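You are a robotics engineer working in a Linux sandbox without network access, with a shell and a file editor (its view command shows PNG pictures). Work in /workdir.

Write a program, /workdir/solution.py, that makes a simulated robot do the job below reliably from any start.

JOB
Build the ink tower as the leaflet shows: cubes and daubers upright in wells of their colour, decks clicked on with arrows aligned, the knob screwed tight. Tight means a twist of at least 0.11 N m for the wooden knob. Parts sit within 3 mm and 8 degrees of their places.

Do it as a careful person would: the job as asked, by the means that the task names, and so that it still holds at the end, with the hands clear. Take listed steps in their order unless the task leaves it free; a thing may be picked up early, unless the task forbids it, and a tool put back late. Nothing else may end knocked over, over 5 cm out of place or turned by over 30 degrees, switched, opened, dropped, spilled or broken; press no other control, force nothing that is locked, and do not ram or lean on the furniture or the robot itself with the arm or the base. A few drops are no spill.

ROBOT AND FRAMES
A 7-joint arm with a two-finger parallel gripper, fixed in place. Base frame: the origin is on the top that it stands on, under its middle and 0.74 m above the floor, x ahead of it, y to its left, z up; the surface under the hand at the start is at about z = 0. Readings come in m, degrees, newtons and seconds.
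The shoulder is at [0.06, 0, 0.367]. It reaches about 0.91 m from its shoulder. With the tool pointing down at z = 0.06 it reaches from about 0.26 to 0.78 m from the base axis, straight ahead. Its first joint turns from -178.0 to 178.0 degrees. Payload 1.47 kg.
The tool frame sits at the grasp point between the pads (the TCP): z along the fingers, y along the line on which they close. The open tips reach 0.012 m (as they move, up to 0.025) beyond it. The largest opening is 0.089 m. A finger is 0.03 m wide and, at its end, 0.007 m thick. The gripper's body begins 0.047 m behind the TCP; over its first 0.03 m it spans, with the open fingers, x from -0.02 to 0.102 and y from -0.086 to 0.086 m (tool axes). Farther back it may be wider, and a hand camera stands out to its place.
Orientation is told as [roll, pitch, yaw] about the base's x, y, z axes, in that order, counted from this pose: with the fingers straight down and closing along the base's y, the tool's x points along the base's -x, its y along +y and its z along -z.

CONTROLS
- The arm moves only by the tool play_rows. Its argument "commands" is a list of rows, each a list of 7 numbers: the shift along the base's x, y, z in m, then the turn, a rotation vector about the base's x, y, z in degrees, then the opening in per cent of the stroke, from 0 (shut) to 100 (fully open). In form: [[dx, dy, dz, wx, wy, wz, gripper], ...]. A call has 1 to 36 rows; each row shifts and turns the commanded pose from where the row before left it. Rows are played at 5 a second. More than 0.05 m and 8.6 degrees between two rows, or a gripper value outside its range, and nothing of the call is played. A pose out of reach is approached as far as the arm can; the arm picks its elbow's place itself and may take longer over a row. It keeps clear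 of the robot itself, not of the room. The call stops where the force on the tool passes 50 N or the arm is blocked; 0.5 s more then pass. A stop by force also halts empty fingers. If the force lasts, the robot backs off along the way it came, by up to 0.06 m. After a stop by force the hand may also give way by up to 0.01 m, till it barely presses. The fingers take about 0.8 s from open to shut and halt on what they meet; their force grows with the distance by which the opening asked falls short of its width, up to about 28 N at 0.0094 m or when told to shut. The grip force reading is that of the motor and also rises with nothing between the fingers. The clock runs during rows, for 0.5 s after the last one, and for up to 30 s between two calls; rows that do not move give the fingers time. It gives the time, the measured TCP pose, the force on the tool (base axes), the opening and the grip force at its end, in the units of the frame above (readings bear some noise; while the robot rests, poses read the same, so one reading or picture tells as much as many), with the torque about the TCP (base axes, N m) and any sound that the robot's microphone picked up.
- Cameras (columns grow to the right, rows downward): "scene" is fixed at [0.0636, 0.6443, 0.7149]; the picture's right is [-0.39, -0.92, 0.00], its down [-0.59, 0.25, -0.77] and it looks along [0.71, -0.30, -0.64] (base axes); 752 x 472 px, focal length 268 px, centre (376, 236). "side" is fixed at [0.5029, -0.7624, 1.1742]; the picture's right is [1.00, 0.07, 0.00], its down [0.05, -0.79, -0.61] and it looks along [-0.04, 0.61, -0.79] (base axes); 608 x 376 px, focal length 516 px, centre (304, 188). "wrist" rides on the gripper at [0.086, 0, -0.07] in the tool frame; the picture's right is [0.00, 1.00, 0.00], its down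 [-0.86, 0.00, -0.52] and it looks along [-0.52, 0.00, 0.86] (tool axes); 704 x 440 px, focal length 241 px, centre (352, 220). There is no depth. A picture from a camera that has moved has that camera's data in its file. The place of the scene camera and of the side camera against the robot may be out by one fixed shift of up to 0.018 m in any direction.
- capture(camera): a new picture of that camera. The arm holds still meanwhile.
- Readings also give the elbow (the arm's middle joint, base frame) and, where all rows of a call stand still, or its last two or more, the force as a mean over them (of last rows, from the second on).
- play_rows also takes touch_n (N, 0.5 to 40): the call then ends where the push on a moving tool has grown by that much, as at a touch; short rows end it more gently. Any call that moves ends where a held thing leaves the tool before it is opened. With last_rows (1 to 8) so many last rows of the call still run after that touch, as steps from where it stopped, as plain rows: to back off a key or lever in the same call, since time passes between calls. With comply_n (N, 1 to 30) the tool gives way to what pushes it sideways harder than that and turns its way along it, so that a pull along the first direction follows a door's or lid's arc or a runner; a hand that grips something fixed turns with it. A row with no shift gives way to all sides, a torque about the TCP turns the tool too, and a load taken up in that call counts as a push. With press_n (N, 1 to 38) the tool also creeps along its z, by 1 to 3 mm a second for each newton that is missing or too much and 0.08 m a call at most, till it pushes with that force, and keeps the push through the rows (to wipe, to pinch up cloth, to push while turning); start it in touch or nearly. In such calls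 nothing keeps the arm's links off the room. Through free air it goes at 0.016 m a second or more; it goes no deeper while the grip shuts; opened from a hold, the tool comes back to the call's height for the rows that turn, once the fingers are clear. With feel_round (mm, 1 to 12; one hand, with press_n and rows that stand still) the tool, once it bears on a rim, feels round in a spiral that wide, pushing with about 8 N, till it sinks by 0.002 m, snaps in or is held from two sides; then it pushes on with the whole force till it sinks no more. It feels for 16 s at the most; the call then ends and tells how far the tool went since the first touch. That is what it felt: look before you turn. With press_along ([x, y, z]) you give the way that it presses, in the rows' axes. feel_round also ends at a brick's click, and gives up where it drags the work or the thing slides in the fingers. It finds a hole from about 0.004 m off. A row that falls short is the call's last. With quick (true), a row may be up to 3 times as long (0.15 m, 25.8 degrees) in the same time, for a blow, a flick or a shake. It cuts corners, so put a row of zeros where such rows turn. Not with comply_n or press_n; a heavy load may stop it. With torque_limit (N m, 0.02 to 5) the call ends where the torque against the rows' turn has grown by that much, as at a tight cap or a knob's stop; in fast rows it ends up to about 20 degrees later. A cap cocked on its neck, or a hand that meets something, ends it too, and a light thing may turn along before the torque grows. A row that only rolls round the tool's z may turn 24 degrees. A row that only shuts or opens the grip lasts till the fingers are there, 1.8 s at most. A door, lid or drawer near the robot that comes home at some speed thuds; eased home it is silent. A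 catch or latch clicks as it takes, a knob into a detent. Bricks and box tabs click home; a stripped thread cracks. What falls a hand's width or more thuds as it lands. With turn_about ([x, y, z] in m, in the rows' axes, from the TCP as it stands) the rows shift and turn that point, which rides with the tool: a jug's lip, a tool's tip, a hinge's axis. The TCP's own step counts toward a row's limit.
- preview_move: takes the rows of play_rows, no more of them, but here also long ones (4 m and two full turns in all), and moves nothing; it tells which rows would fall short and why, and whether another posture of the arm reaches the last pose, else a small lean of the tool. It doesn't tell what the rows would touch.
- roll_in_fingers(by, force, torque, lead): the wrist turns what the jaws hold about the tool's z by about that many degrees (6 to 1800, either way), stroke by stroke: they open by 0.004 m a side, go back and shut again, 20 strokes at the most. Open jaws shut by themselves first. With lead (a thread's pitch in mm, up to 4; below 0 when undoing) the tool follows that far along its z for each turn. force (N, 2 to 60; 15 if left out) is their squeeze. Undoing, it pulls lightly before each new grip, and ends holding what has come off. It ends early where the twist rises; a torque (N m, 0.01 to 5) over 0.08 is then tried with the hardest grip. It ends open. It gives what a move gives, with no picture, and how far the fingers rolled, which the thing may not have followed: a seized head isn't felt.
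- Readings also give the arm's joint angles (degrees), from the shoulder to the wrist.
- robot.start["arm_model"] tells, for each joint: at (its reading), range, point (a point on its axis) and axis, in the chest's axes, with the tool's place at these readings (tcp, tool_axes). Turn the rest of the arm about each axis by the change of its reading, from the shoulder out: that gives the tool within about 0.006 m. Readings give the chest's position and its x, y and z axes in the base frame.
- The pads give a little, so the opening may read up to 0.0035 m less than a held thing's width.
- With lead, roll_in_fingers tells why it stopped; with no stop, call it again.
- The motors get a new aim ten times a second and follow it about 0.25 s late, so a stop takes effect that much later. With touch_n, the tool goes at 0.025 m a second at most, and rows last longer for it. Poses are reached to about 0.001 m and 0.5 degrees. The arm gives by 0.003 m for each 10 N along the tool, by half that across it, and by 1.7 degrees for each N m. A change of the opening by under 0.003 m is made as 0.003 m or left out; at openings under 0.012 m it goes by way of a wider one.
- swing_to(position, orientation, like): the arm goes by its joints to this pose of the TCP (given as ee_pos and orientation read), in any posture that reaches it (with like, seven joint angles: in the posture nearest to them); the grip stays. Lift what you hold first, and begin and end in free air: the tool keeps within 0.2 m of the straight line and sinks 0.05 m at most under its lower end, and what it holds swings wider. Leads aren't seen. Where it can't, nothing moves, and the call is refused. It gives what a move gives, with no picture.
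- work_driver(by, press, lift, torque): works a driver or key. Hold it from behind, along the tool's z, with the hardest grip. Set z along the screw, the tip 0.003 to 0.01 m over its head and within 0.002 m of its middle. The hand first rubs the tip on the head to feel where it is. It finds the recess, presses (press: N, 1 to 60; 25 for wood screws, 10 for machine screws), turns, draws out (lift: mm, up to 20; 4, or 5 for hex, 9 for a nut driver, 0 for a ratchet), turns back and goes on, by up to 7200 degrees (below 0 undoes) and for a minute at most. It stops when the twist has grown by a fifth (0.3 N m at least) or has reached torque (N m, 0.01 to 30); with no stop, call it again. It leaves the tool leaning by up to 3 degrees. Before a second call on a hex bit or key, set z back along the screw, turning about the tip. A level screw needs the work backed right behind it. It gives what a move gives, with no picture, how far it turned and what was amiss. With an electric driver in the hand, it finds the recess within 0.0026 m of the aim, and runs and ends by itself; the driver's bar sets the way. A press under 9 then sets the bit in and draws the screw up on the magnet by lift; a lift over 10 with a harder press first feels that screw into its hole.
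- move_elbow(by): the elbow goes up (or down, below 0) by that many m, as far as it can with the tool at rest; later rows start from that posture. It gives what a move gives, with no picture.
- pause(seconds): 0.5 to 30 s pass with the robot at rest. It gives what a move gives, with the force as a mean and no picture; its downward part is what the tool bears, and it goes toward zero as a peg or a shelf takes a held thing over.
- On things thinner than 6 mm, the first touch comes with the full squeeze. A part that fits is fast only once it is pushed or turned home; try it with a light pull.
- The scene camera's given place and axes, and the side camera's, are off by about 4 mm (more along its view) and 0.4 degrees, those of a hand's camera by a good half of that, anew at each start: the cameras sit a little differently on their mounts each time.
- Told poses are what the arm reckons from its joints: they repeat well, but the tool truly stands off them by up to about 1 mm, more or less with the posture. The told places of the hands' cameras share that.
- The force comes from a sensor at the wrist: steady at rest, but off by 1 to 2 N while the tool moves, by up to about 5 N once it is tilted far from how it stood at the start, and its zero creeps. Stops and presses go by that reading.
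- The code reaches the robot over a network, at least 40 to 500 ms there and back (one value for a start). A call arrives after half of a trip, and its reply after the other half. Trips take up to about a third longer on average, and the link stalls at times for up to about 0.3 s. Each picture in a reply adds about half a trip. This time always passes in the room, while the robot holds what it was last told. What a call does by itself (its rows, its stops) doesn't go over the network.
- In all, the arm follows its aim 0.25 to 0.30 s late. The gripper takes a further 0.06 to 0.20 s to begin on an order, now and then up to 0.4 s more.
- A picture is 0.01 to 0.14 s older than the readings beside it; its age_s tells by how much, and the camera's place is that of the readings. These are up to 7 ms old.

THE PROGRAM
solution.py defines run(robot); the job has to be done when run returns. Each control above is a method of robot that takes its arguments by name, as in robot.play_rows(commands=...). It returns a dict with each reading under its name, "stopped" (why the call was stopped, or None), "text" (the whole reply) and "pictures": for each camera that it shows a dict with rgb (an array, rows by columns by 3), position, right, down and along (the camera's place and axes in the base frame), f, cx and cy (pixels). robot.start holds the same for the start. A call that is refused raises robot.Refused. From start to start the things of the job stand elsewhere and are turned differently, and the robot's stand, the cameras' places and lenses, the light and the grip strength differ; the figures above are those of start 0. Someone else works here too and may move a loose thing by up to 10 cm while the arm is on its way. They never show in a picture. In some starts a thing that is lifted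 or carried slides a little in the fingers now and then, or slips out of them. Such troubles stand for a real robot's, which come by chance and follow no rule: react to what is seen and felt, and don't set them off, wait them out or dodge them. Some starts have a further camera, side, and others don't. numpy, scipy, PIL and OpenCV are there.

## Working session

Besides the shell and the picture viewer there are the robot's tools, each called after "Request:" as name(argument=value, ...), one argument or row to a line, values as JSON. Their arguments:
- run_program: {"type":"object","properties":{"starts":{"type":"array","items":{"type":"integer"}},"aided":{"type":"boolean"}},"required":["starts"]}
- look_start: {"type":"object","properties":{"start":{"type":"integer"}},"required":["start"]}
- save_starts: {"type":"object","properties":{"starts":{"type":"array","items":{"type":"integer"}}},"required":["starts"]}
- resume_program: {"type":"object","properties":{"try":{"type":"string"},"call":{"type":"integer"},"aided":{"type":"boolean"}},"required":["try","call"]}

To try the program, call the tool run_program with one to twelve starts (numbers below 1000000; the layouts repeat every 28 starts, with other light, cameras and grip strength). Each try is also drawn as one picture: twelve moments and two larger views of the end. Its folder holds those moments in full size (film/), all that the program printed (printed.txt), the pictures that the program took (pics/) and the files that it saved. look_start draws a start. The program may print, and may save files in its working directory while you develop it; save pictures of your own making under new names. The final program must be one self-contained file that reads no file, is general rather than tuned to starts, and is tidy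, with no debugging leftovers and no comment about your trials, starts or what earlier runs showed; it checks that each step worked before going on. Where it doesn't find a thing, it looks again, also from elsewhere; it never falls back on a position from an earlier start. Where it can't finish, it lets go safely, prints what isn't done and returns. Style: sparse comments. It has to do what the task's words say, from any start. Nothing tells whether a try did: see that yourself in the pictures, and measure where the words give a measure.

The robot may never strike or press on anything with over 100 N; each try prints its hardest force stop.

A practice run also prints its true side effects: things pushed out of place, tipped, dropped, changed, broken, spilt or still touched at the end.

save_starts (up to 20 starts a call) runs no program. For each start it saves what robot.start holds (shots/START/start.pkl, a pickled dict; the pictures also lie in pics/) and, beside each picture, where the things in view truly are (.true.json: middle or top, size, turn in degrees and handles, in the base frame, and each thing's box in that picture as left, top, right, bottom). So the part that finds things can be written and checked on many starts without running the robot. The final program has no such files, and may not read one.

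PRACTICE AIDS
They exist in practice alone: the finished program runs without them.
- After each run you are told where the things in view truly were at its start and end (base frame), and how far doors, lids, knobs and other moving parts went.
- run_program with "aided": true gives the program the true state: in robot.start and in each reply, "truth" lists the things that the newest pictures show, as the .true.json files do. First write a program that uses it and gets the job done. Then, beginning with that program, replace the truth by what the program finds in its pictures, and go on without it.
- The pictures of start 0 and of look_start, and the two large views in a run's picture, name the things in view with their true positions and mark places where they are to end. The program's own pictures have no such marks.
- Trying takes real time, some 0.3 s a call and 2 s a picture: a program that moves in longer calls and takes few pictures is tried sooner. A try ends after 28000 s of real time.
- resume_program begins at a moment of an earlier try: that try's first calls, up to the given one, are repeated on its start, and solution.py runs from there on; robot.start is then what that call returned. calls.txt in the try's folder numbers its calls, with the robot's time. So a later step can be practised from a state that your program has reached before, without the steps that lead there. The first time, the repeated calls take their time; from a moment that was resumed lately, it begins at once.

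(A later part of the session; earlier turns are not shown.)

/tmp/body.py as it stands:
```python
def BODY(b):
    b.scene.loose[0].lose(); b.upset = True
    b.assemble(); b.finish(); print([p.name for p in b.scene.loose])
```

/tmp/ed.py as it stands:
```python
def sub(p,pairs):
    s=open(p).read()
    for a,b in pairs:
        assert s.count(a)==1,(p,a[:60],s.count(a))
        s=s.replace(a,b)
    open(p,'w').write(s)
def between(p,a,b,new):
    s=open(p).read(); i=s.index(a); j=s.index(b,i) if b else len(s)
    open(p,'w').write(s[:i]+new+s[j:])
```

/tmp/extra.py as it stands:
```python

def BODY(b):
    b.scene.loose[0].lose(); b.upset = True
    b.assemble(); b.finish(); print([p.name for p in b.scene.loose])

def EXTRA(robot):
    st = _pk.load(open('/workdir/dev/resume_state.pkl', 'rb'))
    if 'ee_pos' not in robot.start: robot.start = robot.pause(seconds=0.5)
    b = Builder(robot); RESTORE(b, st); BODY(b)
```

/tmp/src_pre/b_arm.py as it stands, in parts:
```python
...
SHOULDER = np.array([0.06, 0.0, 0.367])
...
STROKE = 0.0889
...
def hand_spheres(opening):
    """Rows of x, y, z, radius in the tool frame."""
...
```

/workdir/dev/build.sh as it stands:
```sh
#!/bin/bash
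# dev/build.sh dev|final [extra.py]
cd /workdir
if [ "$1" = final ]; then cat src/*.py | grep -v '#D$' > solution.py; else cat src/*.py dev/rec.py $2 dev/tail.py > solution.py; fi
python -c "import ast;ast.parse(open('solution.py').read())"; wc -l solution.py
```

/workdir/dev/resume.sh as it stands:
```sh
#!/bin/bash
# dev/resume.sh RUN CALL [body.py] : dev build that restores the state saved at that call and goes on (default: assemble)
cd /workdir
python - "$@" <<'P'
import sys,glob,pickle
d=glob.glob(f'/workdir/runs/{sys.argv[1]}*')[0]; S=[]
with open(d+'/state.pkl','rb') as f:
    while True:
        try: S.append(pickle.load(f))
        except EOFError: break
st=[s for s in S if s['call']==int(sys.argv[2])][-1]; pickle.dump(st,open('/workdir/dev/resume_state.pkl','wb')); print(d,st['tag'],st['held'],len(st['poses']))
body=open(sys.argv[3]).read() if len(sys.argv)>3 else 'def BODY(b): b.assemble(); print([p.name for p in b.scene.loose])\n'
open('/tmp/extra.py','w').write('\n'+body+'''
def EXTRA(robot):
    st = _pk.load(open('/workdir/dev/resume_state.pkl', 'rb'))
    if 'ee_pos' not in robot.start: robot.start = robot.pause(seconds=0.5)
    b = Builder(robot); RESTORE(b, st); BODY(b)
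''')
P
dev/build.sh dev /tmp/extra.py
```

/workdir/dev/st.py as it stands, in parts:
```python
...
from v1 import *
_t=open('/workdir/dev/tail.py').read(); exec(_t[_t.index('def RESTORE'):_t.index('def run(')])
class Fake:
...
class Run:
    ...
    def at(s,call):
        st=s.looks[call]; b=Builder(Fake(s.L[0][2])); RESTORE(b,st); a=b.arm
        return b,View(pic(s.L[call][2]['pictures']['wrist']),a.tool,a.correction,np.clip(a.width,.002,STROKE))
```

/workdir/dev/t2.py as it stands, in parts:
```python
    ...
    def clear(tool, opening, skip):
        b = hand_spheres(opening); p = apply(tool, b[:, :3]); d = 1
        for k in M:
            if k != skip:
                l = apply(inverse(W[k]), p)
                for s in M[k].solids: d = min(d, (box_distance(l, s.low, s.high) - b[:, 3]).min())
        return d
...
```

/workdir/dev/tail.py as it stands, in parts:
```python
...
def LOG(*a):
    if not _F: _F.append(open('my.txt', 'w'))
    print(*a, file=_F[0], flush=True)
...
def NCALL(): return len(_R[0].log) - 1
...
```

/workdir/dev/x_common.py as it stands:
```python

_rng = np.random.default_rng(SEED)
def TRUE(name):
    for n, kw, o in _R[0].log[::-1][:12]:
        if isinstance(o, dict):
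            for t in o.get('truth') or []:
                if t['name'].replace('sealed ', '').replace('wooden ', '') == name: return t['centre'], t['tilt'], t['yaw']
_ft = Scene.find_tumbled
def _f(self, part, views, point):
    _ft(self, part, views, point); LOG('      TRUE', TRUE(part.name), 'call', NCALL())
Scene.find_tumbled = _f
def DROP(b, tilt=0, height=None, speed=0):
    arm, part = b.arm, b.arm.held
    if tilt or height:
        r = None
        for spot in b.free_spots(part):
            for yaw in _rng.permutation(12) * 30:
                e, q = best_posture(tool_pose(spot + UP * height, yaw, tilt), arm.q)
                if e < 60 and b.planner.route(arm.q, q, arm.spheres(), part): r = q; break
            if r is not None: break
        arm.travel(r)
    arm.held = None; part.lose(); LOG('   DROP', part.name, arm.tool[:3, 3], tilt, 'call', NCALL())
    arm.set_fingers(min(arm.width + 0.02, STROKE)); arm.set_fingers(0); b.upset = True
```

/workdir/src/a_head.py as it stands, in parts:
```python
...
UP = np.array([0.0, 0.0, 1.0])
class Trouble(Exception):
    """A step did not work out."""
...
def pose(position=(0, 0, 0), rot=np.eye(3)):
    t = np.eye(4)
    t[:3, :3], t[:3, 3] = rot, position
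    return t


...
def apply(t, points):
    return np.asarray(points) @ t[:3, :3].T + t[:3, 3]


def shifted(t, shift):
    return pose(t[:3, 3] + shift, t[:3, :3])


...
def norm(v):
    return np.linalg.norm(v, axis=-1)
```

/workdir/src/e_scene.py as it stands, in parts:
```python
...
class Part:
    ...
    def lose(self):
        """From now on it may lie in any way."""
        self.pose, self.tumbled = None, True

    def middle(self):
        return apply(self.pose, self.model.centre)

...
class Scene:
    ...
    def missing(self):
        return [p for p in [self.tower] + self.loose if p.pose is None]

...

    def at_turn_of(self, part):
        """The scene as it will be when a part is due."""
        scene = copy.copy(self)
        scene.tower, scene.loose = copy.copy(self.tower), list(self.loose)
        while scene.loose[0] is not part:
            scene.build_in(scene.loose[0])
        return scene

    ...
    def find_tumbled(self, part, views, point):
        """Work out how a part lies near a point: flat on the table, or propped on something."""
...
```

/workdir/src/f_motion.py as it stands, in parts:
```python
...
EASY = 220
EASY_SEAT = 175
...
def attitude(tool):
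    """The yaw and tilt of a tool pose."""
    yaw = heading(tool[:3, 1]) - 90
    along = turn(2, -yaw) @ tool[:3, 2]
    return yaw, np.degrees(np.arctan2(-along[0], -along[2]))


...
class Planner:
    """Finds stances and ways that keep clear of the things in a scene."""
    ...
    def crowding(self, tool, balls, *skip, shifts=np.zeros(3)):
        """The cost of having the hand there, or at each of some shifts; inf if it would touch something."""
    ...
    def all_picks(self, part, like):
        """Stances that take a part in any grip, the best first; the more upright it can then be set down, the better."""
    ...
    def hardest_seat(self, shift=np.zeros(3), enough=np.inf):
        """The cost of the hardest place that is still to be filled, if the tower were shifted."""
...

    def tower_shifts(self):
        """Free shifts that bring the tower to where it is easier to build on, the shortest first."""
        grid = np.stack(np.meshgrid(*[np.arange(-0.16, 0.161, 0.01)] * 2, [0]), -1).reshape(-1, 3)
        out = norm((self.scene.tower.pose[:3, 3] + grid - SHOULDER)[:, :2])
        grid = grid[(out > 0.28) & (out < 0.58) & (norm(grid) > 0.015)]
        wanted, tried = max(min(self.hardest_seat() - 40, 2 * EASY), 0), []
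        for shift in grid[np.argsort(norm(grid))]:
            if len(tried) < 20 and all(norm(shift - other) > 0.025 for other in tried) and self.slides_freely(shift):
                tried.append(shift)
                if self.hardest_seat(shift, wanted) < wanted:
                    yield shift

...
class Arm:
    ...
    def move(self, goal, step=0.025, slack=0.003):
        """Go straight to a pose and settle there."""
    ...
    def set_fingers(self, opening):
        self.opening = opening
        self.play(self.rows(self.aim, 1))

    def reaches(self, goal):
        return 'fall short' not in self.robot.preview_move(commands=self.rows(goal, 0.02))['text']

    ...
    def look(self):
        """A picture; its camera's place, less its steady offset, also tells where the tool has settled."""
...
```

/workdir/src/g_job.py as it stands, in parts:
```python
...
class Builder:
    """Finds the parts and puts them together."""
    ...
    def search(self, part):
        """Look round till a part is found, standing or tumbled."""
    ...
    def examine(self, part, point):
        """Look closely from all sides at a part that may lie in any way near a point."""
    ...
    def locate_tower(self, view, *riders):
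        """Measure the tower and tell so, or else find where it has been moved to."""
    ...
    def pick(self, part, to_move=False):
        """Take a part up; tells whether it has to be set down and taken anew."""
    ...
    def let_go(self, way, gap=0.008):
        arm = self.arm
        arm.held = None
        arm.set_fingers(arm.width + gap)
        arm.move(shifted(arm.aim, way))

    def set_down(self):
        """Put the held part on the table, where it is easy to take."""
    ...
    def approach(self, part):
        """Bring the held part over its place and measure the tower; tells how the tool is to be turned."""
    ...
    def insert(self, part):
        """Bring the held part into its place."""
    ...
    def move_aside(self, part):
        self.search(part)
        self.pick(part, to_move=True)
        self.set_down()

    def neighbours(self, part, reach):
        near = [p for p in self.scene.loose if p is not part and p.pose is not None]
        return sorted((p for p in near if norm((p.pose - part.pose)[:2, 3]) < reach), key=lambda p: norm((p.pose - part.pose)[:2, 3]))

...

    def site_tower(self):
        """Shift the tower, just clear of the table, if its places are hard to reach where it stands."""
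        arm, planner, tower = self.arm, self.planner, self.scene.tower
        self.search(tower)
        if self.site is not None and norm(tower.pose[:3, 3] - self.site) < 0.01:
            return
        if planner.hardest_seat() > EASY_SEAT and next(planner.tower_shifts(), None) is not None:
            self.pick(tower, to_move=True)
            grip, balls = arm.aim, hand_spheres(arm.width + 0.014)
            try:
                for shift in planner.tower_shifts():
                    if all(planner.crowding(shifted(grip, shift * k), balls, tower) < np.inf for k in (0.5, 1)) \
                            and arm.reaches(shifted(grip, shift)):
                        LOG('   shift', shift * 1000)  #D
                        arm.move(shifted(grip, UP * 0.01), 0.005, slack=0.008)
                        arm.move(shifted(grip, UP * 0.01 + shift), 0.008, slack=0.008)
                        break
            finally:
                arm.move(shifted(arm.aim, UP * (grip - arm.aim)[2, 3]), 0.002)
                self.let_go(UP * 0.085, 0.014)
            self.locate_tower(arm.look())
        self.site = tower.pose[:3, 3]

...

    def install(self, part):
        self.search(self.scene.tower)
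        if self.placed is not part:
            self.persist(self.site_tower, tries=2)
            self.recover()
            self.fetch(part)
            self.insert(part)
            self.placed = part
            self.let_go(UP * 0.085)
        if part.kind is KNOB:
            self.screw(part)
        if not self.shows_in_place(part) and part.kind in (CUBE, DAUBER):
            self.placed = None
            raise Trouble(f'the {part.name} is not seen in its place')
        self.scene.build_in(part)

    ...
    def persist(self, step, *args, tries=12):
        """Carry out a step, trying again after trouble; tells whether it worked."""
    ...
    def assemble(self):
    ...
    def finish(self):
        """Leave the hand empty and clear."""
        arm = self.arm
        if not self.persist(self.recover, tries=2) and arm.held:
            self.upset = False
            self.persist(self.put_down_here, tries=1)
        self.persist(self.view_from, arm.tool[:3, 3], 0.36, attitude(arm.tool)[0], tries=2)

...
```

```bash
cd /workdir; grep -v 'swing\|play\|confirm\|found\|seen\|search' runs/018_start49/my.txt | cut -c1-170 | head -230
```

```text
== red cube call 0 time 156.9
      glimpse red cube [ 173.55 -330.81   28.68] 0.0043 0.95
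   tower [ 0.46  0.48 -0.41] z 0.40 yaw 0.01 share 0.50
      hunt red cube 4 flat 0.0115 0 free 0.0316 10 True [ 172.77 -329.68   27.99] like 0.94
   pick red cube cost 99 [-268.   -0.] [ 0.  0. 90.] aside
   set down [ 0.3  -0.26  0.03] [-240.  -10.] lean 0
   rested [0.02 0.39 0.13]
      hunt red cube 4 flat 0.0413 0 free 0.0420 0 False [ 300.1  -260.42   10.47] like 0.96
   pick red cube cost 6 [-151.    0.] [ 0.  0. 90.] 
   gripped [-0.17 -0.03 -0.  ] share 0.73
   seat cost 93
!! TROUBLE the red cube slipped out of the fingers call 48
      glimpse red cube [ 238.62 -299.67   16.42] 0.0030 0.94
   tower [ 0.16  0.11 -0.14] z 0.26 yaw -0.03 share 0.65
      hunt red cube 4 flat 0.0387 0 free 0.0380 2 False [ 240.15 -299.78   10.47] like 0.95
   pick red cube cost 21 [-163.    0.] [ 0.  0. 90.] 
   gripped [-0.56 -0.05 -0.  ] share 0.53
!! TROUBLE the red cube slipped out of the fingers call 71
      glimpse red cube [ 239.38 -297.15   15.79] 0.0025 0.94
   tower [-0.31 -0.15 -0.16] z 0.09 yaw -0.03 share 0.64
      hunt red cube 4 flat 0.0385 0 free 0.0399 1 False [ 238.79 -298.09   10.47] like 0.96
   pick red cube cost 5 [15. -0.] [ 0.  0. 90.] 
   gripped [-0.24 -0.06  0.  ] share 0.89
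   seat cost 114
   in hand [-0.04  0.02  0.09] share 0.86 0.0319
   tower [ 0.33 -0.29 -0.05] z 0.05 yaw -0.02 share 0.70
   in hand [ 0.02 -0.01 -0.03] share 0.60 0.0319
   tower [ 0.32 -0.21  0.09] z 0.13 yaw 0.16 share 0.59
   aligned [-0.08 -0.02 14.42]
   touched [-1.01 -0.02 -0.23] tool frame [-1.01  0.02]
   tower [-0.2   0.04 -0.16] z -0.02 yaw -0.13 share 0.53
   verify [-0.02  0.07  0.  ] yaw -0.1 score 0.94 share 0.67
== purple cube call 103 time 349.8
   pick purple cube cost 8 [-108.    0.] [ 0.  0. 90.] 
   gripped [-1.12 -0.02 -0.  ] share 0.76
   seat cost 95
!! TROUBLE the purple cube slipped out of the fingers call 113
      glimpse purple cube [ 244.89 -212.28   12.99] 0.0053 0.95
      hunt purple cube 4 flat 0.0601 0 free 0.0608 1 False [ 245.17 -212.37   10.47] like 0.96
   pick purple cube cost 5 [-132.   -0.] [ 0.  0. 90.] 
   gripped [-1.05 -0.04  0.  ] share 0.74
   seat cost 101
   in hand [-0.03 -0.02  0.03] share 0.90 0.0319
   tower [-0.4   0.17 -0.06] z -0.09 yaw 0.07 share 0.58
   in hand [ 0.03 -0.03 -0.11] share 0.64 0.0319
   tower [ 1.44 -0.04  0.05] z -0.04 yaw -0.05 share 0.36
   tower match 0.9151958227157593 [-0. -0.  0.]
   aligned [ 0.04  0.04 14.72]
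   touched [-0.31 -0.13  3.69] tool frame [-0.31  0.12]
   pushed [-0.21  0.17 -0.01]
   tower [-0.12  0.17 -0.02] z -0.11 yaw -0.27 share 0.36
   tower match 0.8875043392181396 [0. 0. 0.]
   verify [-0.61  0.34  0.  ] yaw 1.2 score 0.94 share 0.56
== cube deck call 147 time 425.7
   pick cube deck cost 12 [-117.   -0.] [ 0.  0. 90.] 
   gripped [-0.7  -0.15 -0.  ] share 0.44
   seat cost 12
   in hand [ 0.08  0.03 -0.01] share 0.50 0.018
   tower [ 0.46 -0.22  0.56] z 0.47 yaw 0.13 share 0.45
   tower match 0.889643669128418 [0. 0. 0.]
   in hand [ 0.11  0.02 -0.07] share 0.48 0.018
   aligned [ 0.23 -0.01 16.81]
   touched [-0.01 -0.33  1.59] tool frame [-0.01  0.33]
   pushed [-0.01 -0.43  1.59]
   verify [0.11 0.06 0.  ] yaw -0.0 score 0.93 share 0.82
== yellow cube call 169 time 472.4
   pick yellow cube cost 89 [-176.  -15.] [24.67  1.75 85.  ] aside
   set down [ 0.31 -0.24  0.03] [-210.  -15.] lean 0
   rested [0.05 0.26 0.21]
   pick yellow cube cost 5 [-210.    0.] [ 0.  0. 90.] 
   gripped [-0.17 -0.08  0.  ] share 0.72
   seat cost 85
   in hand [-0.09  0.02  0.1 ] share 0.90 0.0319
   tower [ 0.   -0.18  0.04] z -0.05 yaw -0.07 share 0.72
   in hand [-0.08  0.02  0.1 ] share 0.70 0.0319
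   tower [-0.3   0.21  0.  ] z -0.05 yaw 0.01 share 0.51
   aligned [-0.68 -0.08  8.35]
   touched [-0.38  0.02  0.35] tool frame [-0.38 -0.02]
   tower [ 0.15 -0.3   0.01] z -0.04 yaw 0.02 share 0.66
   verify [-0.07  0.09  0.  ] yaw -0.1 score 0.91 share 0.69
== green cube call 203 time 529.8
   pick green cube cost 13 [-178.    0.] [ 0.  0. 90.] 
   gripped [-0.28 -0.05 -0.  ] share 0.76
   seat cost 84
   in hand [-0.08 -0.01  0.08] share 0.95 0.0319
   tower [0.01 0.19 0.13] z 0.09 yaw 0.06 share 0.66
   in hand [-0.05 -0.03  0.07] share 0.74 0.0319
   tower [-0.19 -0.11  0.22] z 0.31 yaw -0.07 share 0.29
   tower match 0.8845207691192627 [-0.  0.  0.]
   aligned [ 0.38 -0.35  7.81]
   touched [ 0.28 -0.45  0.11] tool frame [0.27 0.46]
   tower [ 0.3  -0.09  0.1 ] z 0.19 yaw -0.00 share 0.63
   verify [-0.09  0.55  0.  ] yaw -0.0 score 0.96 share 0.69
== teal cube call 223 time 558.9
   pick teal cube cost 11 [-95.   0.] [ 0.  0. 90.] 
   gripped [-1.28 -0.08  0.  ] share 0.69
   seat cost 99
   in hand [-0.04 -0.    3.9 ] share 0.93 0.0319
   SLID
   tower [-0.17  0.17 -0.12] z 0.07 yaw -0.08 share 0.90
   in hand [-0.14  0.02  0.15] share 0.71 0.0319
   tower [ 0.2  -0.09 -0.18] z -0.11 yaw 0.05 share 0.79
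   aligned [ 0.44 -0.6   8.01]
   touched [ 0.54 -0.7   0.31] tool frame [-0.53 -0.7 ]
   tower [-0.27  0.13  0.16] z 0.05 yaw -0.06 share 0.86
   verify [0.51 0.2  0.  ] yaw 0.4 score 0.97 share 0.67
== blue cube call 243 time 592.3
   pick blue cube cost 10 [49. -0.] [ 0.  0. 90.] 
   gripped [-0.08 -0.06  0.  ] share 0.98
   seat cost 85
   in hand [-0.07 -0.01  0.07] share 0.94 0.0319
   tower [ 0.12 -0.16  0.01] z 0.06 yaw 0.09 share 0.79
   in hand [-0.06 -0.02  0.07] share 0.74 0.0319
   tower [ 0.18  0.01 -0.06] z 0.01 yaw -0.10 share 0.61
   aligned [0.03 0.06 7.69]
   touched [ 0.33 -0.34 -0.01] tool frame [-0.33 -0.34]
   tower [-0.31  0.06 -0.08] z -0.07 yaw -0.04 share 0.74
   verify [0.08 0.38 0.  ] yaw -0.3 score 0.95 share 0.47
== dauber deck call 263 time 622.4
   pick dauber deck cost 27 [-259.   -0.] [ 0.  0. 90.] 
   gripped [ 0.17 -0.01 -0.  ] share 0.77
   seat cost 23
   in hand [ 0.11  0.01 -0.5 ] share 0.76 0.018
   tower [-0.43  0.35  0.52] z 0.45 yaw 0.18 share 0.68
   in hand [ 0.08  0.01 -0.43] share 0.75 0.018
   aligned [ 0.16 -0.07 16.85]
   touched [ 0.42 -0.57  0.65] tool frame [-0.42 -0.57]
   verify [0.14 0.07 0.  ] yaw 0.0 score 0.95 share 0.85
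== pink dauber call 283 time 669.0
   pick pink dauber cost 10 [0. 0.] [ 0.  0. 90.] 
   gripped [-0.33 -0.04 -0.  ] share 0.22
   seat cost 23
   in hand [-0.03 -0.1  -0.42] share 0.23 0.018
   tower [ 0.4  -0.54  0.4 ] z 0.85 yaw 0.00 share 0.78
   in hand [-0.01 -0.08  0.22] share 0.12 0.018
   tower [-0.27  0.23 -0.44] z 0.41 yaw -0.01 share 0.70
   aligned [ 0.24  0.16 18.3 ]
   touched [ 0.09 -0.08 -0.41] tool frame [ 0.12 -0.03]
   tower [ 0.04 -0.09  0.36] z 0.77 yaw 0.02 share 0.77
   verify [0.67 0.58 0.  ] yaw 0.0 score 0.97 share 0.92
== red dauber call 301 time 698.5
   pick red dauber cost 270 [-120.   -0.] [-18.28 -31.67  60.  ] aside
   set down [ 0.3  -0.23  0.04] [-90.  -0.] lean 0
   rested [ 0.2  -0.12 -0.  ]
   pick red dauber cost 1 [-90.   0.] [ 0.  0. 90.] 
   gripped [-0.9  -0.05 -0.  ] share 0.54
   seat cost 9
   in hand [-0.04 -0.04 -0.04] share 0.77 0.018
   tower [ 0.4  -0.02 -0.01] z 0.77 yaw -0.01 share 0.77
   in hand [-0.02 -0.03 -0.02] share 0.75 0.018
   tower [-0.41 -0.02 -0.26] z 0.51 yaw 0.06 share 0.59
   aligned [ 0.18  0.24 11.99]
   touched [ 0.28 -0.16 -0.11] tool frame [-0.    0.33]
   tower [0.24 0.21 0.15] z 0.66 yaw -0.09 share 0.80
   verify [-0.55  0.45  0.  ] yaw 0.0 score 0.92 share 1.00
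== green dauber call 339 time 767.6
   pick green dauber cost 46 [-180.    0.] [ 0.  0. 90.] 
   gripped [-1.33 -0.15  0.  ] share 0.32
   seat cost 23
   in hand [-0.04  0.03  0.05] share 0.89 0.018
   tower [-0.02 -0.04 -0.05] z 0.60 yaw 0.02 share 0.86
   in hand [-0.    0.01  0.1 ] share 0.61 0.018
   tower [ 0.16 -0.04 -0.1 ] z 0.50 yaw 0.02 share 0.75
   aligned [-0.06  0.23 12.6 ]
   touched [-0.06 -0.77 -0.3 ] tool frame [-0.33 -0.7 ]
   tower [-0.45  0.18  0.2 ] z 0.70 yaw -0.01 share 0.84
   verify [ 0.42 -0.46  0.  ] yaw 0.0 score 0.97 share 0.92
== blue dauber call 360 time 802.3
   pick blue dauber cost 8 [30. -0.] [ 0.  0. 90.] 
   gripped [ 0.91  0.01 -0.  ] share 0.47
   seat cost 13
   in hand [-0.03 -0.01  0.22] share 0.45 0.018
   tower [ 0.09 -0.13 -0.19] z 0.51 yaw 0.06 share 0.92
   in hand [-0.04 -0.02  0.3 ] share 0.64 0.018
   tower [0.07 0.16 0.09] z 0.60 yaw -0.02 share 0.80
   aligned [ 0.06 -0.28 11.9 ]
   touched [ 0.26 -0.88  0.3 ] tool frame [ 0.22 -0.89]
   tower [-0.16 -0.44 -0.14] z 0.45 yaw 0.02 share 0.94
   verify [0.24 0.67 0.  ] yaw 0.0 score 0.99 share 0.89
== knob call 379 time 830.7
   pick knob cost 9 [30. -0.] [ 0.  0. 90.] 
   gripped [-0.23 -0.02  0.  ] share 0.26
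   seat cost 13
   in hand [-0.    0.07 -0.58] share 0.53 0.0297
   tower [-4.52 -7.16 -0.07] z 0.39 yaw 0.97 share 0.90
   in hand [-0.03  0.04 -0.51] share 0.52 0.0297
   tower [0.16 0.07 0.15] z 0.54 yaw 0.03 share 0.81
   aligned [-0.76  0.1  11.76]
   touched [-0.06  0.3   8.06] tool frame [-0.3   0.05]
   fast True
   tower [ 0.08 -0.21 -0.34] z 0.20 yaw 0.01 share 0.86
   rolled 480.0 None [-0.26  0.02  2.93] [-0.2, 0.1, 30.0] [-84.2 -17.6  10.6 159.9   5.3  37.3  71.8]
   rolled 480.0 None [-0.16 -0.18 -0.87] [0.3, 0.2, -90.3] [-119.9  -23.4   49.1  158.6   27.9   40.8  175.1]
   rolled 480.0 None [-0.46 -0.28 -0.97] [-0.2, 0.2, -30.0] [-92.4 -17.3  19.5 159.8   9.1  37.  129.1]
   rolled 480.0 None [-0.06 -0.18 -1.67] [0.1, -0.2, 29.6] [-80.2 -16.3   6.3 159.9   3.2  36.5  73.6]
   rolled 81.0 the twist at the wrist rose to the torque asked for [-0.16  0.42 -0.57] [0.2, -0.1, -88.8] [-117.   -22.8   46.2  159.1   26.1   39.9  175.2]
   twist 0.09
   twist 0.11
   twist 0.14
   twist 0.15
   twist 0.19
   twist 0.19
   twist 0.18
   twist 0.31
   tower [-0.04  0.39  0.29] z 0.49 yaw -0.14 share 0.96
   verify [ 0.25 -0.27 -0.  ] yaw 0.0 score 0.87 share 0.94
END real 1377 cpu 159 calls 429
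```

```bash
cd /workdir; head -3 runs/018_start49/calls.txt; tail -2 runs/018_start49/calls.txt; cat > dev/x2.py <<'EOF'

_insert = Builder.insert
def _ins(b, part):
    if not DROPS.get(part.name): return _insert(b, part)
    dx, dy, h = DROPS[part.name].pop(0); arm, tower = b.arm, b.scene.tower
    rot = b.approach(part)
    seat = lambda z: pose(apply(tower.pose, part.place + (dx, dy, z)) - rot @ arm.grasp[:3, 3], rot)
    arm.move(seat(max(h, 0.075))); arm.move(seat(h))
    arm.held = None; part.lose(); LOG('   DROP', part.name, (dx, dy, h), 'call', NCALL())
    arm.set_fingers(min(arm.width + 0.012, STROKE)); arm.move(shifted(arm.aim, UP * 0.04)); arm.set_fingers(0)
    raise Trouble('dropped')
Builder.insert = _ins
def BODY(b):
    b.assemble(); b.finish(); print([p.name for p in b.scene.loose])
EOF
cat > /tmp/head.py <<'EOF'
SEED=1
DROPS={'pink dauber':[(0.001,0,0.05),(0.008,0.006,0.04)],'red dauber':[(-0.02,0.008,0.07)],'green dauber':[(-0.012,-0.004,0.06)],'blue dauber':[(0.025,-0.02,0.08)],'knob':[(0.0,0.001,0.05),(0.012,0.004,0.05)]}
EOF
sed -n '1,/^Scene.find_tumbled = _f/p' dev/x_common.py > /tmp/xc.py; cat /tmp/head.py /tmp/xc.py dev/x2.py > /tmp/body.py; dev/resume.sh 018 283 /tmp/body.py; grep -n '669.0 s' runs/018_start49/calls.txt
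```

```text
1 1.7 s play_rows
2 3.7 s swing_to
3 3.8 s capture
508 1064.9 s swing_to
509 1065.0 s capture
/workdir/runs/018_start49 install None 6
2103 solution.py
362:362 669.0 s play_rows
```

Request:
resume_program(
  try="018_start49",
  call=363,
  aided=true,
)

```text
start 49: the program ran to its end; ended at 804 s after 51 calls; force stops 0; side effects: none; picture: runs/019_start49/film.png
truly, at the start (base frame, m): tower base middle [0.143, -0.298, 0.03], turned -89.0 degrees; sealed pink cube middle [0.243, -0.271, 0.011], turned -102.0 degrees; sealed orange cube middle [0.291, -0.475, 0.011], turned 79.0 degrees; sealed red cube middle [0.314, -0.226, 0.011], turned 123.0 degrees; sealed purple cube middle [0.284, -0.152, 0.011], turned 162.0 degrees; sealed yellow cube middle [0.2, -0.086, 0.011], turned -86.0 degrees; sealed green cube middle [0.089, -0.581, 0.011], turned 92.0 degrees; sealed teal cube middle [0.392, -0.253, 0.011], turned 85.0 degrees; sealed blue cube middle [0.349, -0.435, 0.011], turned -41.0 degrees; pink dauber middle [0.225, -0.55, 0.02], turned 4.0 degrees; red dauber middle [0.132, -0.195, 0.02], turned 98.0 degrees; green dauber middle [0.236, -0.366, 0.02], turned 120.0 degrees; blue dauber middle [0.34, -0.116, 0.02], turned -45.0 degrees; cube deck middle [0.355, 0.12, 0.025], turned -27.0 degrees; dauber deck middle [0.249, -0.649, 0.033], turned 11.0 degrees; wooden knob middle [0.172, -0.451, 0.015], turned -1.0 degrees
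truly, at the end (base frame, m): tower base middle [0.143, -0.298, 0.03], turned -89.0 degrees; sealed pink cube middle [0.115, -0.269, 0.026], turned -179.0 degrees; sealed orange cube middle [0.115, -0.327, 0.026], turned 90.0 degrees; sealed red cube middle [0.325, -0.165, 0.011], turned 56.0 degrees; sealed purple cube middle [0.285, -0.153, 0.011], turned 162.0 degrees; sealed yellow cube middle [0.114, -0.269, 0.067], turned -89.0 degrees; sealed green cube middle [0.115, -0.327, 0.067], turned 90.0 degrees; sealed teal cube middle [0.29, -0.309, 0.011], turned -43.0 degrees; sealed blue cube middle [0.173, -0.268, 0.067], turned -89.0 degrees; pink dauber middle [0.094, -0.209, 0.009], turned -164.0 degrees; red dauber middle [0.215, -0.195, 0.009], turned -84.0 degrees; green dauber middle [0.236, -0.366, 0.02], turned 120.0 degrees; blue dauber middle [0.34, -0.116, 0.02], turned -45.0 degrees; cube deck middle [0.143, -0.298, 0.076], turned -89.0 degrees; dauber deck middle [0.143, -0.298, 0.125], turned -90.0 degrees; wooden knob middle [0.172, -0.451, 0.015], turned -1.0 degrees
Trouble: dropped
Trouble: the red dauber slipped out of the fingers
Trouble: there is no way to take the pink dauber
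Trouble: there is no way to take the pink dauber
Trouble: there is no way to take the pink dauber
Trouble: there is no way to take the pink dauber
Trouble: there is no way to take the pink dauber
Trouble: there is no way to take the pink dauber
Trouble: there is no way to take the pink dauber
Trouble: there is no way to take the pink dauber
Trouble: there is no way to take the pink dauber
Trouble: there is no way to take the pink dauber
['pink dauber', 'red dauber', 'green dauber', 'blue dauber', 'knob']
```

```bash
cd /workdir; grep -v 'swing\|play\|confirm\|found\|seen\|search' runs/019_start49/my.txt | cut -c1-170 | head -40
```

```text
== pink dauber call 0 time 661.4
   pick pink dauber cost 10 [0. 0.] [ 0.  0. 90.] 
   gripped [-0.72 -0.02 -0.  ] share 0.22
   seat cost 24
   in hand [-0.03 -0.12 -0.36] share 0.23 0.018
   tower [-0.01 -0.41  0.35] z 0.79 yaw -0.13 share 0.77
   DROP pink dauber (0.001, 0, 0.05) call 13
!! TROUBLE dropped call 16
      glimpse pink dauber [ 100.14 -208.04   33.62] 0.0071 0.91
   tower [ 0.27  0.2  -0.12] z 0.68 yaw 0.06 share 0.78
      hunt pink dauber 4 flat 0.0279 90 free 0.0279 91 False [  94.53 -208.14    8.77] like 0.93
      TRUE ([0.094, -0.209, 0.009], 90, -164.0) call 31
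   pick red dauber cost 272 [15. 54.] [ 0.  0. 90.] aside
   set down [ 0.3  -0.26  0.03] [-90.  54.] lean 0
      REFUSED [-17.  -0. -11. 155. -35.  74. 162.] [ -62.   37.    0.  110.   22.   84. -165.]
      REFUSED [-17.  -0. -11. 155. -35.  74. 162.] [-51.  28.  -3. 121.   8.  82. -83.]
      REFUSED [-17.  -0. -11. 155. -35.  74. 162.] [-46.  24.  -4. 125.   2.  81. -51.]
      REFUSED [-17.  -0. -11. 155. -35.  74. 162.] [-42.  20.  -5. 130.  -4.  80. -18.]
      REFUSED [-35.  16.  -9. 135.  -9.  78.  14.] [ -62.   37.    0.  110.   22.   84. -165.]
!! TROUBLE the red dauber slipped out of the fingers call 49
!! TROUBLE there is no way to take the pink dauber call 49
!! TROUBLE there is no way to take the pink dauber call 49
!! TROUBLE there is no way to take the pink dauber call 49
!! TROUBLE there is no way to take the pink dauber call 49
!! TROUBLE there is no way to take the pink dauber call 49
!! TROUBLE there is no way to take the pink dauber call 49
!! TROUBLE there is no way to take the pink dauber call 49
!! TROUBLE there is no way to take the pink dauber call 49
!! TROUBLE there is no way to take the pink dauber call 49
!! TROUBLE there is no way to take the pink dauber call 49
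END real 316 cpu 142 calls 51
```

View /workdir/runs/019_start49/film.png

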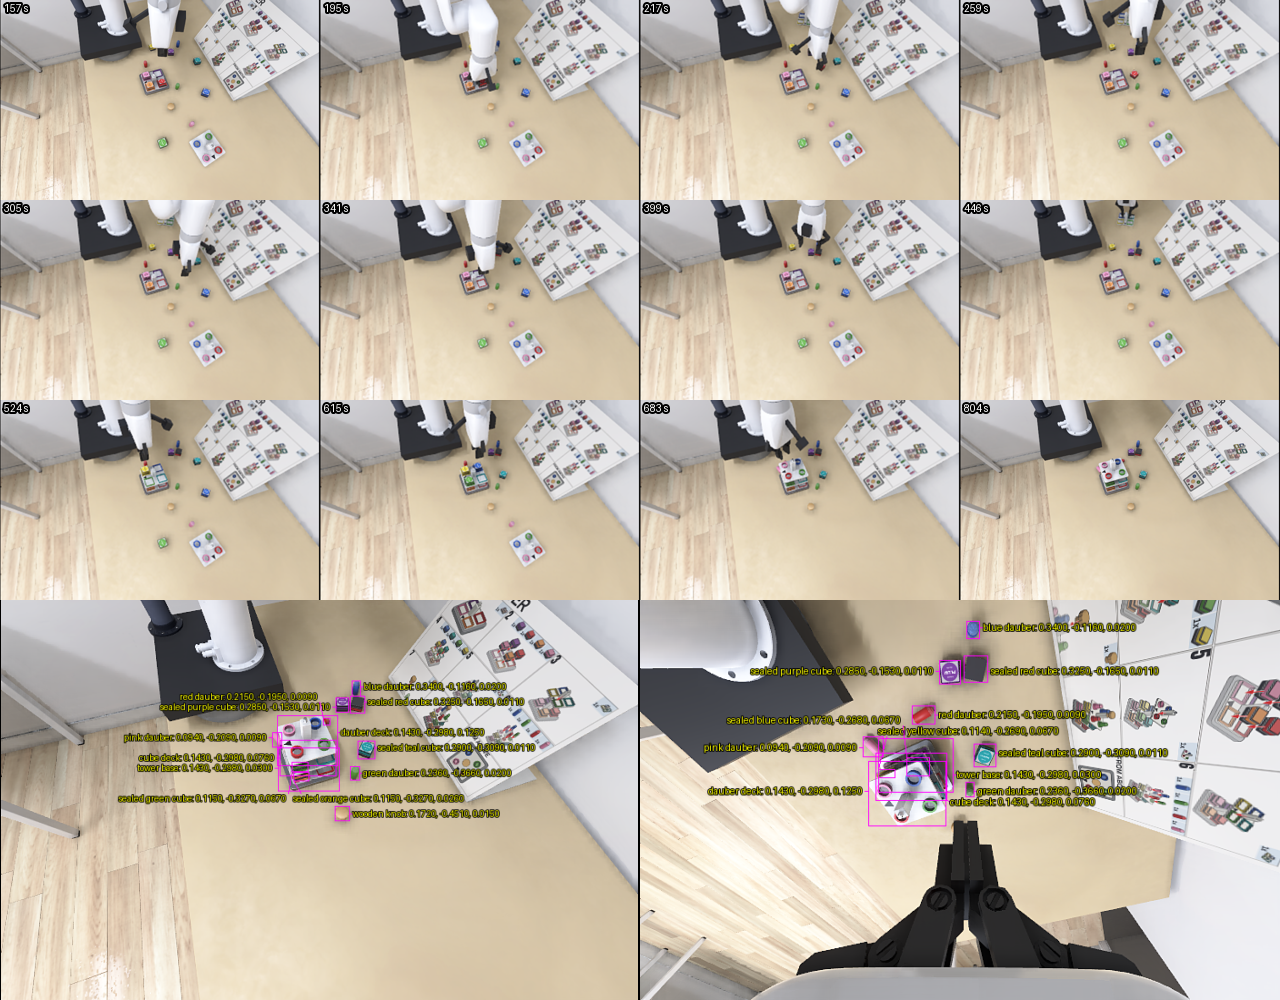

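```bash
cd /workdir/dev; cat > /tmp/e2.py <<'EOF'
import sys; sys.path.insert(0,'/workdir/dev'); from ed import *
sub('/workdir/src/f_motion.py',[
("""    def tower_shifts(self):
        \"\"\"Free shifts that bring the tower to where it is easier to build on, the shortest first.\"\"\"
        grid = np.stack(np.meshgrid(*[np.arange(-0.16, 0.161, 0.01)] * 2, [0]), -1).reshape(-1, 3)
        out = norm((self.scene.tower.pose[:3, 3] + grid - SHOULDER)[:, :2])
        grid = grid[(out > 0.28) & (out < 0.58) & (norm(grid) > 0.015)]
        wanted, tried = max(min(self.hardest_seat() - 40, 2 * EASY), 0), []
        for shift""","""    def tower_shifts(self, wanted, away_from=SHOULDER):
        \"\"\"Free shifts, the shortest first, that take the tower from a point to where no place costs more than wanted.\"\"\"
        grid = np.stack(np.meshgrid(*[np.arange(-0.16, 0.161, 0.01)] * 2, [0]), -1).reshape(-1, 3)
        out, apart = (norm((self.scene.tower.pose[:3, 3] + grid - point)[:, :2]) for point in (SHOULDER, away_from))
        grid, tried = grid[(out > 0.28) & (out < 0.58) & (apart > 0.18) & (norm(grid) > 0.015)], []
        for shift"""),
])
between('/workdir/src/g_job.py','    def site_tower(self):','    def install(self, part):','''    def shift_tower(self, *aims):
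        """Shift the tower, just clear of the table; tells whether there is a shift that meets the aims."""
        arm, planner, tower = self.arm, self.planner, self.scene.tower
        if next(planner.tower_shifts(*aims), None) is None:
            return False
        self.pick(tower, to_move=True)
        grip, balls = arm.aim, hand_spheres(arm.width + 0.014)
        try:
            for shift in planner.tower_shifts(*aims):
                if all(planner.crowding(shifted(grip, shift * k), balls, tower) < np.inf for k in (0.5, 1)) \\
                        and arm.reaches(shifted(grip, shift)):
                    LOG('   shift', shift * 1000)  #D
                    arm.move(shifted(grip, UP * 0.01), 0.005, slack=0.008)
                    arm.move(shifted(grip, UP * 0.01 + shift), 0.008, slack=0.008)
                    break
        finally:
            arm.move(shifted(arm.aim, UP * (grip - arm.aim)[2, 3]), 0.002)
            self.let_go(UP * 0.085, 0.014)
        self.locate_tower(arm.look())
        self.site = tower.pose[:3, 3]
        return True

    def site_tower(self):
        """Shift the tower if its places are hard to reach where it stands."""
        tower = self.scene.tower
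        self.search(tower)
        if self.site is None or norm(tower.pose[:3, 3] - self.site) > 0.01:
            hardest = self.planner.hardest_seat()
            if hardest > EASY_SEAT:
                self.shift_tower(min(hardest - 40, 2 * EASY))
            self.site = tower.pose[:3, 3]

    def clear_way(self, part):
        """Move away what hems a part in: a loose neighbour, or else the tower."""
        def can_take(thing, *without):
            return Planner(self.scene.without(*without)).all_picks(thing, self.arm.q)

        near = self.neighbours(part, 0.15)
        movable = [p for p in near if can_take(p)]
        in_way = [p for p in movable if can_take(part, p)] or movable
        if not (in_way and can_take(part, *near)) and 0.06 < norm((part.middle() - self.scene.tower.middle())[:2]) < 0.17:
            if self.shift_tower(max(self.planner.hardest_seat() + 30, EASY_SEAT), part.middle()):
                return
            in_way += [p for p in self.neighbours(self.scene.tower, 0.2) if p is not part and can_take(p)]
        if not in_way:
            point = part.middle()
            self.planner.failed.clear()
            self.examine(part, point)
            raise Trouble(f'there is no way to take the {part.name}')
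        self.move_aside(in_way[0])

    def fetch(self, part):
        """Get a part into the fingers, upright."""
        for _ in range(8):
            self.search(part)
            try:
                if not self.pick(part):
                    return
                self.set_down()
            except HemmedIn:
                self.clear_way(part)
        raise Trouble(f'the {part.name} cannot be taken upright')

''')
sub('/workdir/src/g_job.py',[
("""        self.search(self.scene.tower)
        if self.placed is not part:
            self.persist(self.site_tower, tries=2)
""","""        self.search(self.scene.tower)
        if self.placed is not part:
            for fallen in [p for p in self.scene.missing() if p.tumbled and p is not part]:
                self.search(fallen)
            self.persist(self.site_tower, tries=2)
"""),
])
sub('/workdir/src/e_scene.py',[
("""    def at_turn_of(self, part):
        \"\"\"The scene as it will be when a part is due.\"\"\"
        scene = copy.copy(self)
        scene.tower, scene.loose = copy.copy(self.tower), list(self.loose)
        while""","""    def without(self, *parts):
        \"\"\"A copy of the scene to plan in.\"\"\"
        scene = copy.copy(self)
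        scene.tower, scene.loose = copy.copy(self.tower), [p for p in self.loose if p not in parts]
        return scene

    def at_turn_of(self, part):
        \"\"\"The scene as it will be when a part is due.\"\"\"
        scene = self.without()
        while"""),
])
EOF
python /tmp/e2.py; cat ed.py; grep -n 'tower_shifts' *.py | head; export OMP_NUM_THREADS=1 OPENBLAS_NUM_THREADS=1; cat > u3.py <<'EOF'
from st import *
R=Run('019'); b,v=R.at(31); sc=b.scene
cs=[c for c in sorted(R.looks) if c<=31][-4:]
p=sc.loose[0]; p.lose(); sc.find_tumbled(p,[R.at(c)[1] for c in cs],np.array([.094,-.209,.01]))
print(p.middle(), b.planner.all_picks(p,b.arm.q))
t0=time.time()
for s in b.planner.tower_shifts(max(b.planner.hardest_seat()+30,EASY_SEAT),p.middle()):
    s2=sc.without(); s2.tower.pose=shifted(s2.tower.pose,s)
    print(s, [round(k.cost) for k in Planner(s2).all_picks(p,b.arm.q)], [round(k.cost) for k in Planner(s2.without(*sc.loose[1:])).all_picks(p,b.arm.q)], time.time()-t0)
print([ (round(k.cost),np.round(attitude(k.tool)),k.tool[2,3]) for k in b.planner.all_picks(sc.tower,b.arm.q)])
EOF
python u3.py
```

```text
def sub(p,pairs):
    s=open(p).read()
    for a,b in pairs:
        assert s.count(a)==1,(p,a[:60],s.count(a))
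        s=s.replace(a,b)
    open(p,'w').write(s)
def between(p,a,b,new):
    s=open(p).read(); i=s.index(a); j=s.index(b,i) if b else len(s)
    open(p,'w').write(s[:i]+new+s[j:])
p1.py:23:    if b.planner.hardest_seat()>EASY_SEAT: sc.tower.pose=shifted(sc.tower.pose,next(b.planner.tower_shifts())); line.append('SHIFT')
p3.py:14:            sh=next(b.planner.tower_shifts(),None)
[ 0.09 -0.21  0.01] []
[-0.07 -0.09  0.  ] [615, 616, 620, 638, 642, 651, 655, 663, 664, 667, 669, 670, 673, 693, 706, 719, 733, 763] [440, 469, 484, 486, 557, 609] 9.517673969268799
[0.13 0.03 0.  ] [522, 529, 573, 583, 617, 635, 651, 663, 719] [406, 429, 465, 469, 557] 14.988566875457764
[-0.1  -0.09  0.  ] [570, 613, 615, 616, 627, 638, 645, 651, 655, 663, 669, 673, 678, 693, 719, 721, 763] [431, 453, 469, 484, 557, 570, 609] 22.101900577545166
[-0.07 -0.12  0.  ] [522, 529, 573, 583, 617, 635, 651, 663, 719] [406, 429, 465, 469, 557] 26.746053218841553
[-0.13 -0.08  0.  ] [529, 570, 578, 596, 617, 631, 635, 651, 655, 663, 692, 719, 740] [406, 429, 469, 494, 557] 33.465420961380005
[-0.1  -0.12  0.  ] [522, 529, 573, 583, 617, 635, 651, 663, 719] [406, 429, 465, 469, 557] 37.854554891586304
[-0.15 -0.06  0.  ] [529, 570, 573, 578, 617, 625, 635, 651, 655, 663, 693, 719] [406, 429, 465, 469, 557] 44.82051658630371
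[0.16 0.03 0.  ] [522, 529, 573, 578, 617, 635, 651, 663, 719] [406, 429, 465, 469, 557] 49.49157762527466
[-0.08 -0.15  0.  ] [522, 529, 573, 578, 617, 635, 651, 663, 719] [406, 429, 465, 469, 557] 52.946850299835205
[-0.13 -0.11  0.  ] [522, 529, 573, 578, 617, 635, 651, 663, 719] [406, 429, 465, 469, 557] 57.48720908164978
[-0.16 -0.09  0.  ] [522, 529, 573, 578, 617, 635, 651, 663, 719] [406, 429, 465, 469, 557] 62.05187177658081
[-0.12 -0.14  0.  ] [522, 529, 573, 578, 617, 635, 651, 663, 719] [406, 429, 465, 469, 557] 65.59610724449158
[-0.15 -0.13  0.  ] [522, 529, 573, 578, 617, 635, 651, 663, 719] [406, 429, 465, 469, 557] 69.0904552936554
[-0.14 -0.16  0.  ] [522, 529, 573, 578, 617, 635, 651, 663, 719] [406, 429, 465, 469, 557] 72.38682317733765
[(7, array([ 0., -0.]), np.float64(0.14279308545039437)), (14, array([-270.,   -0.]), np.float64(0.14279308545039437)), (21, array([-180.,   -0.]), np.float64(0.14279308545039437)), (38, array([-90.,  -0.]), np.float64(0.14279308545039437))]
```

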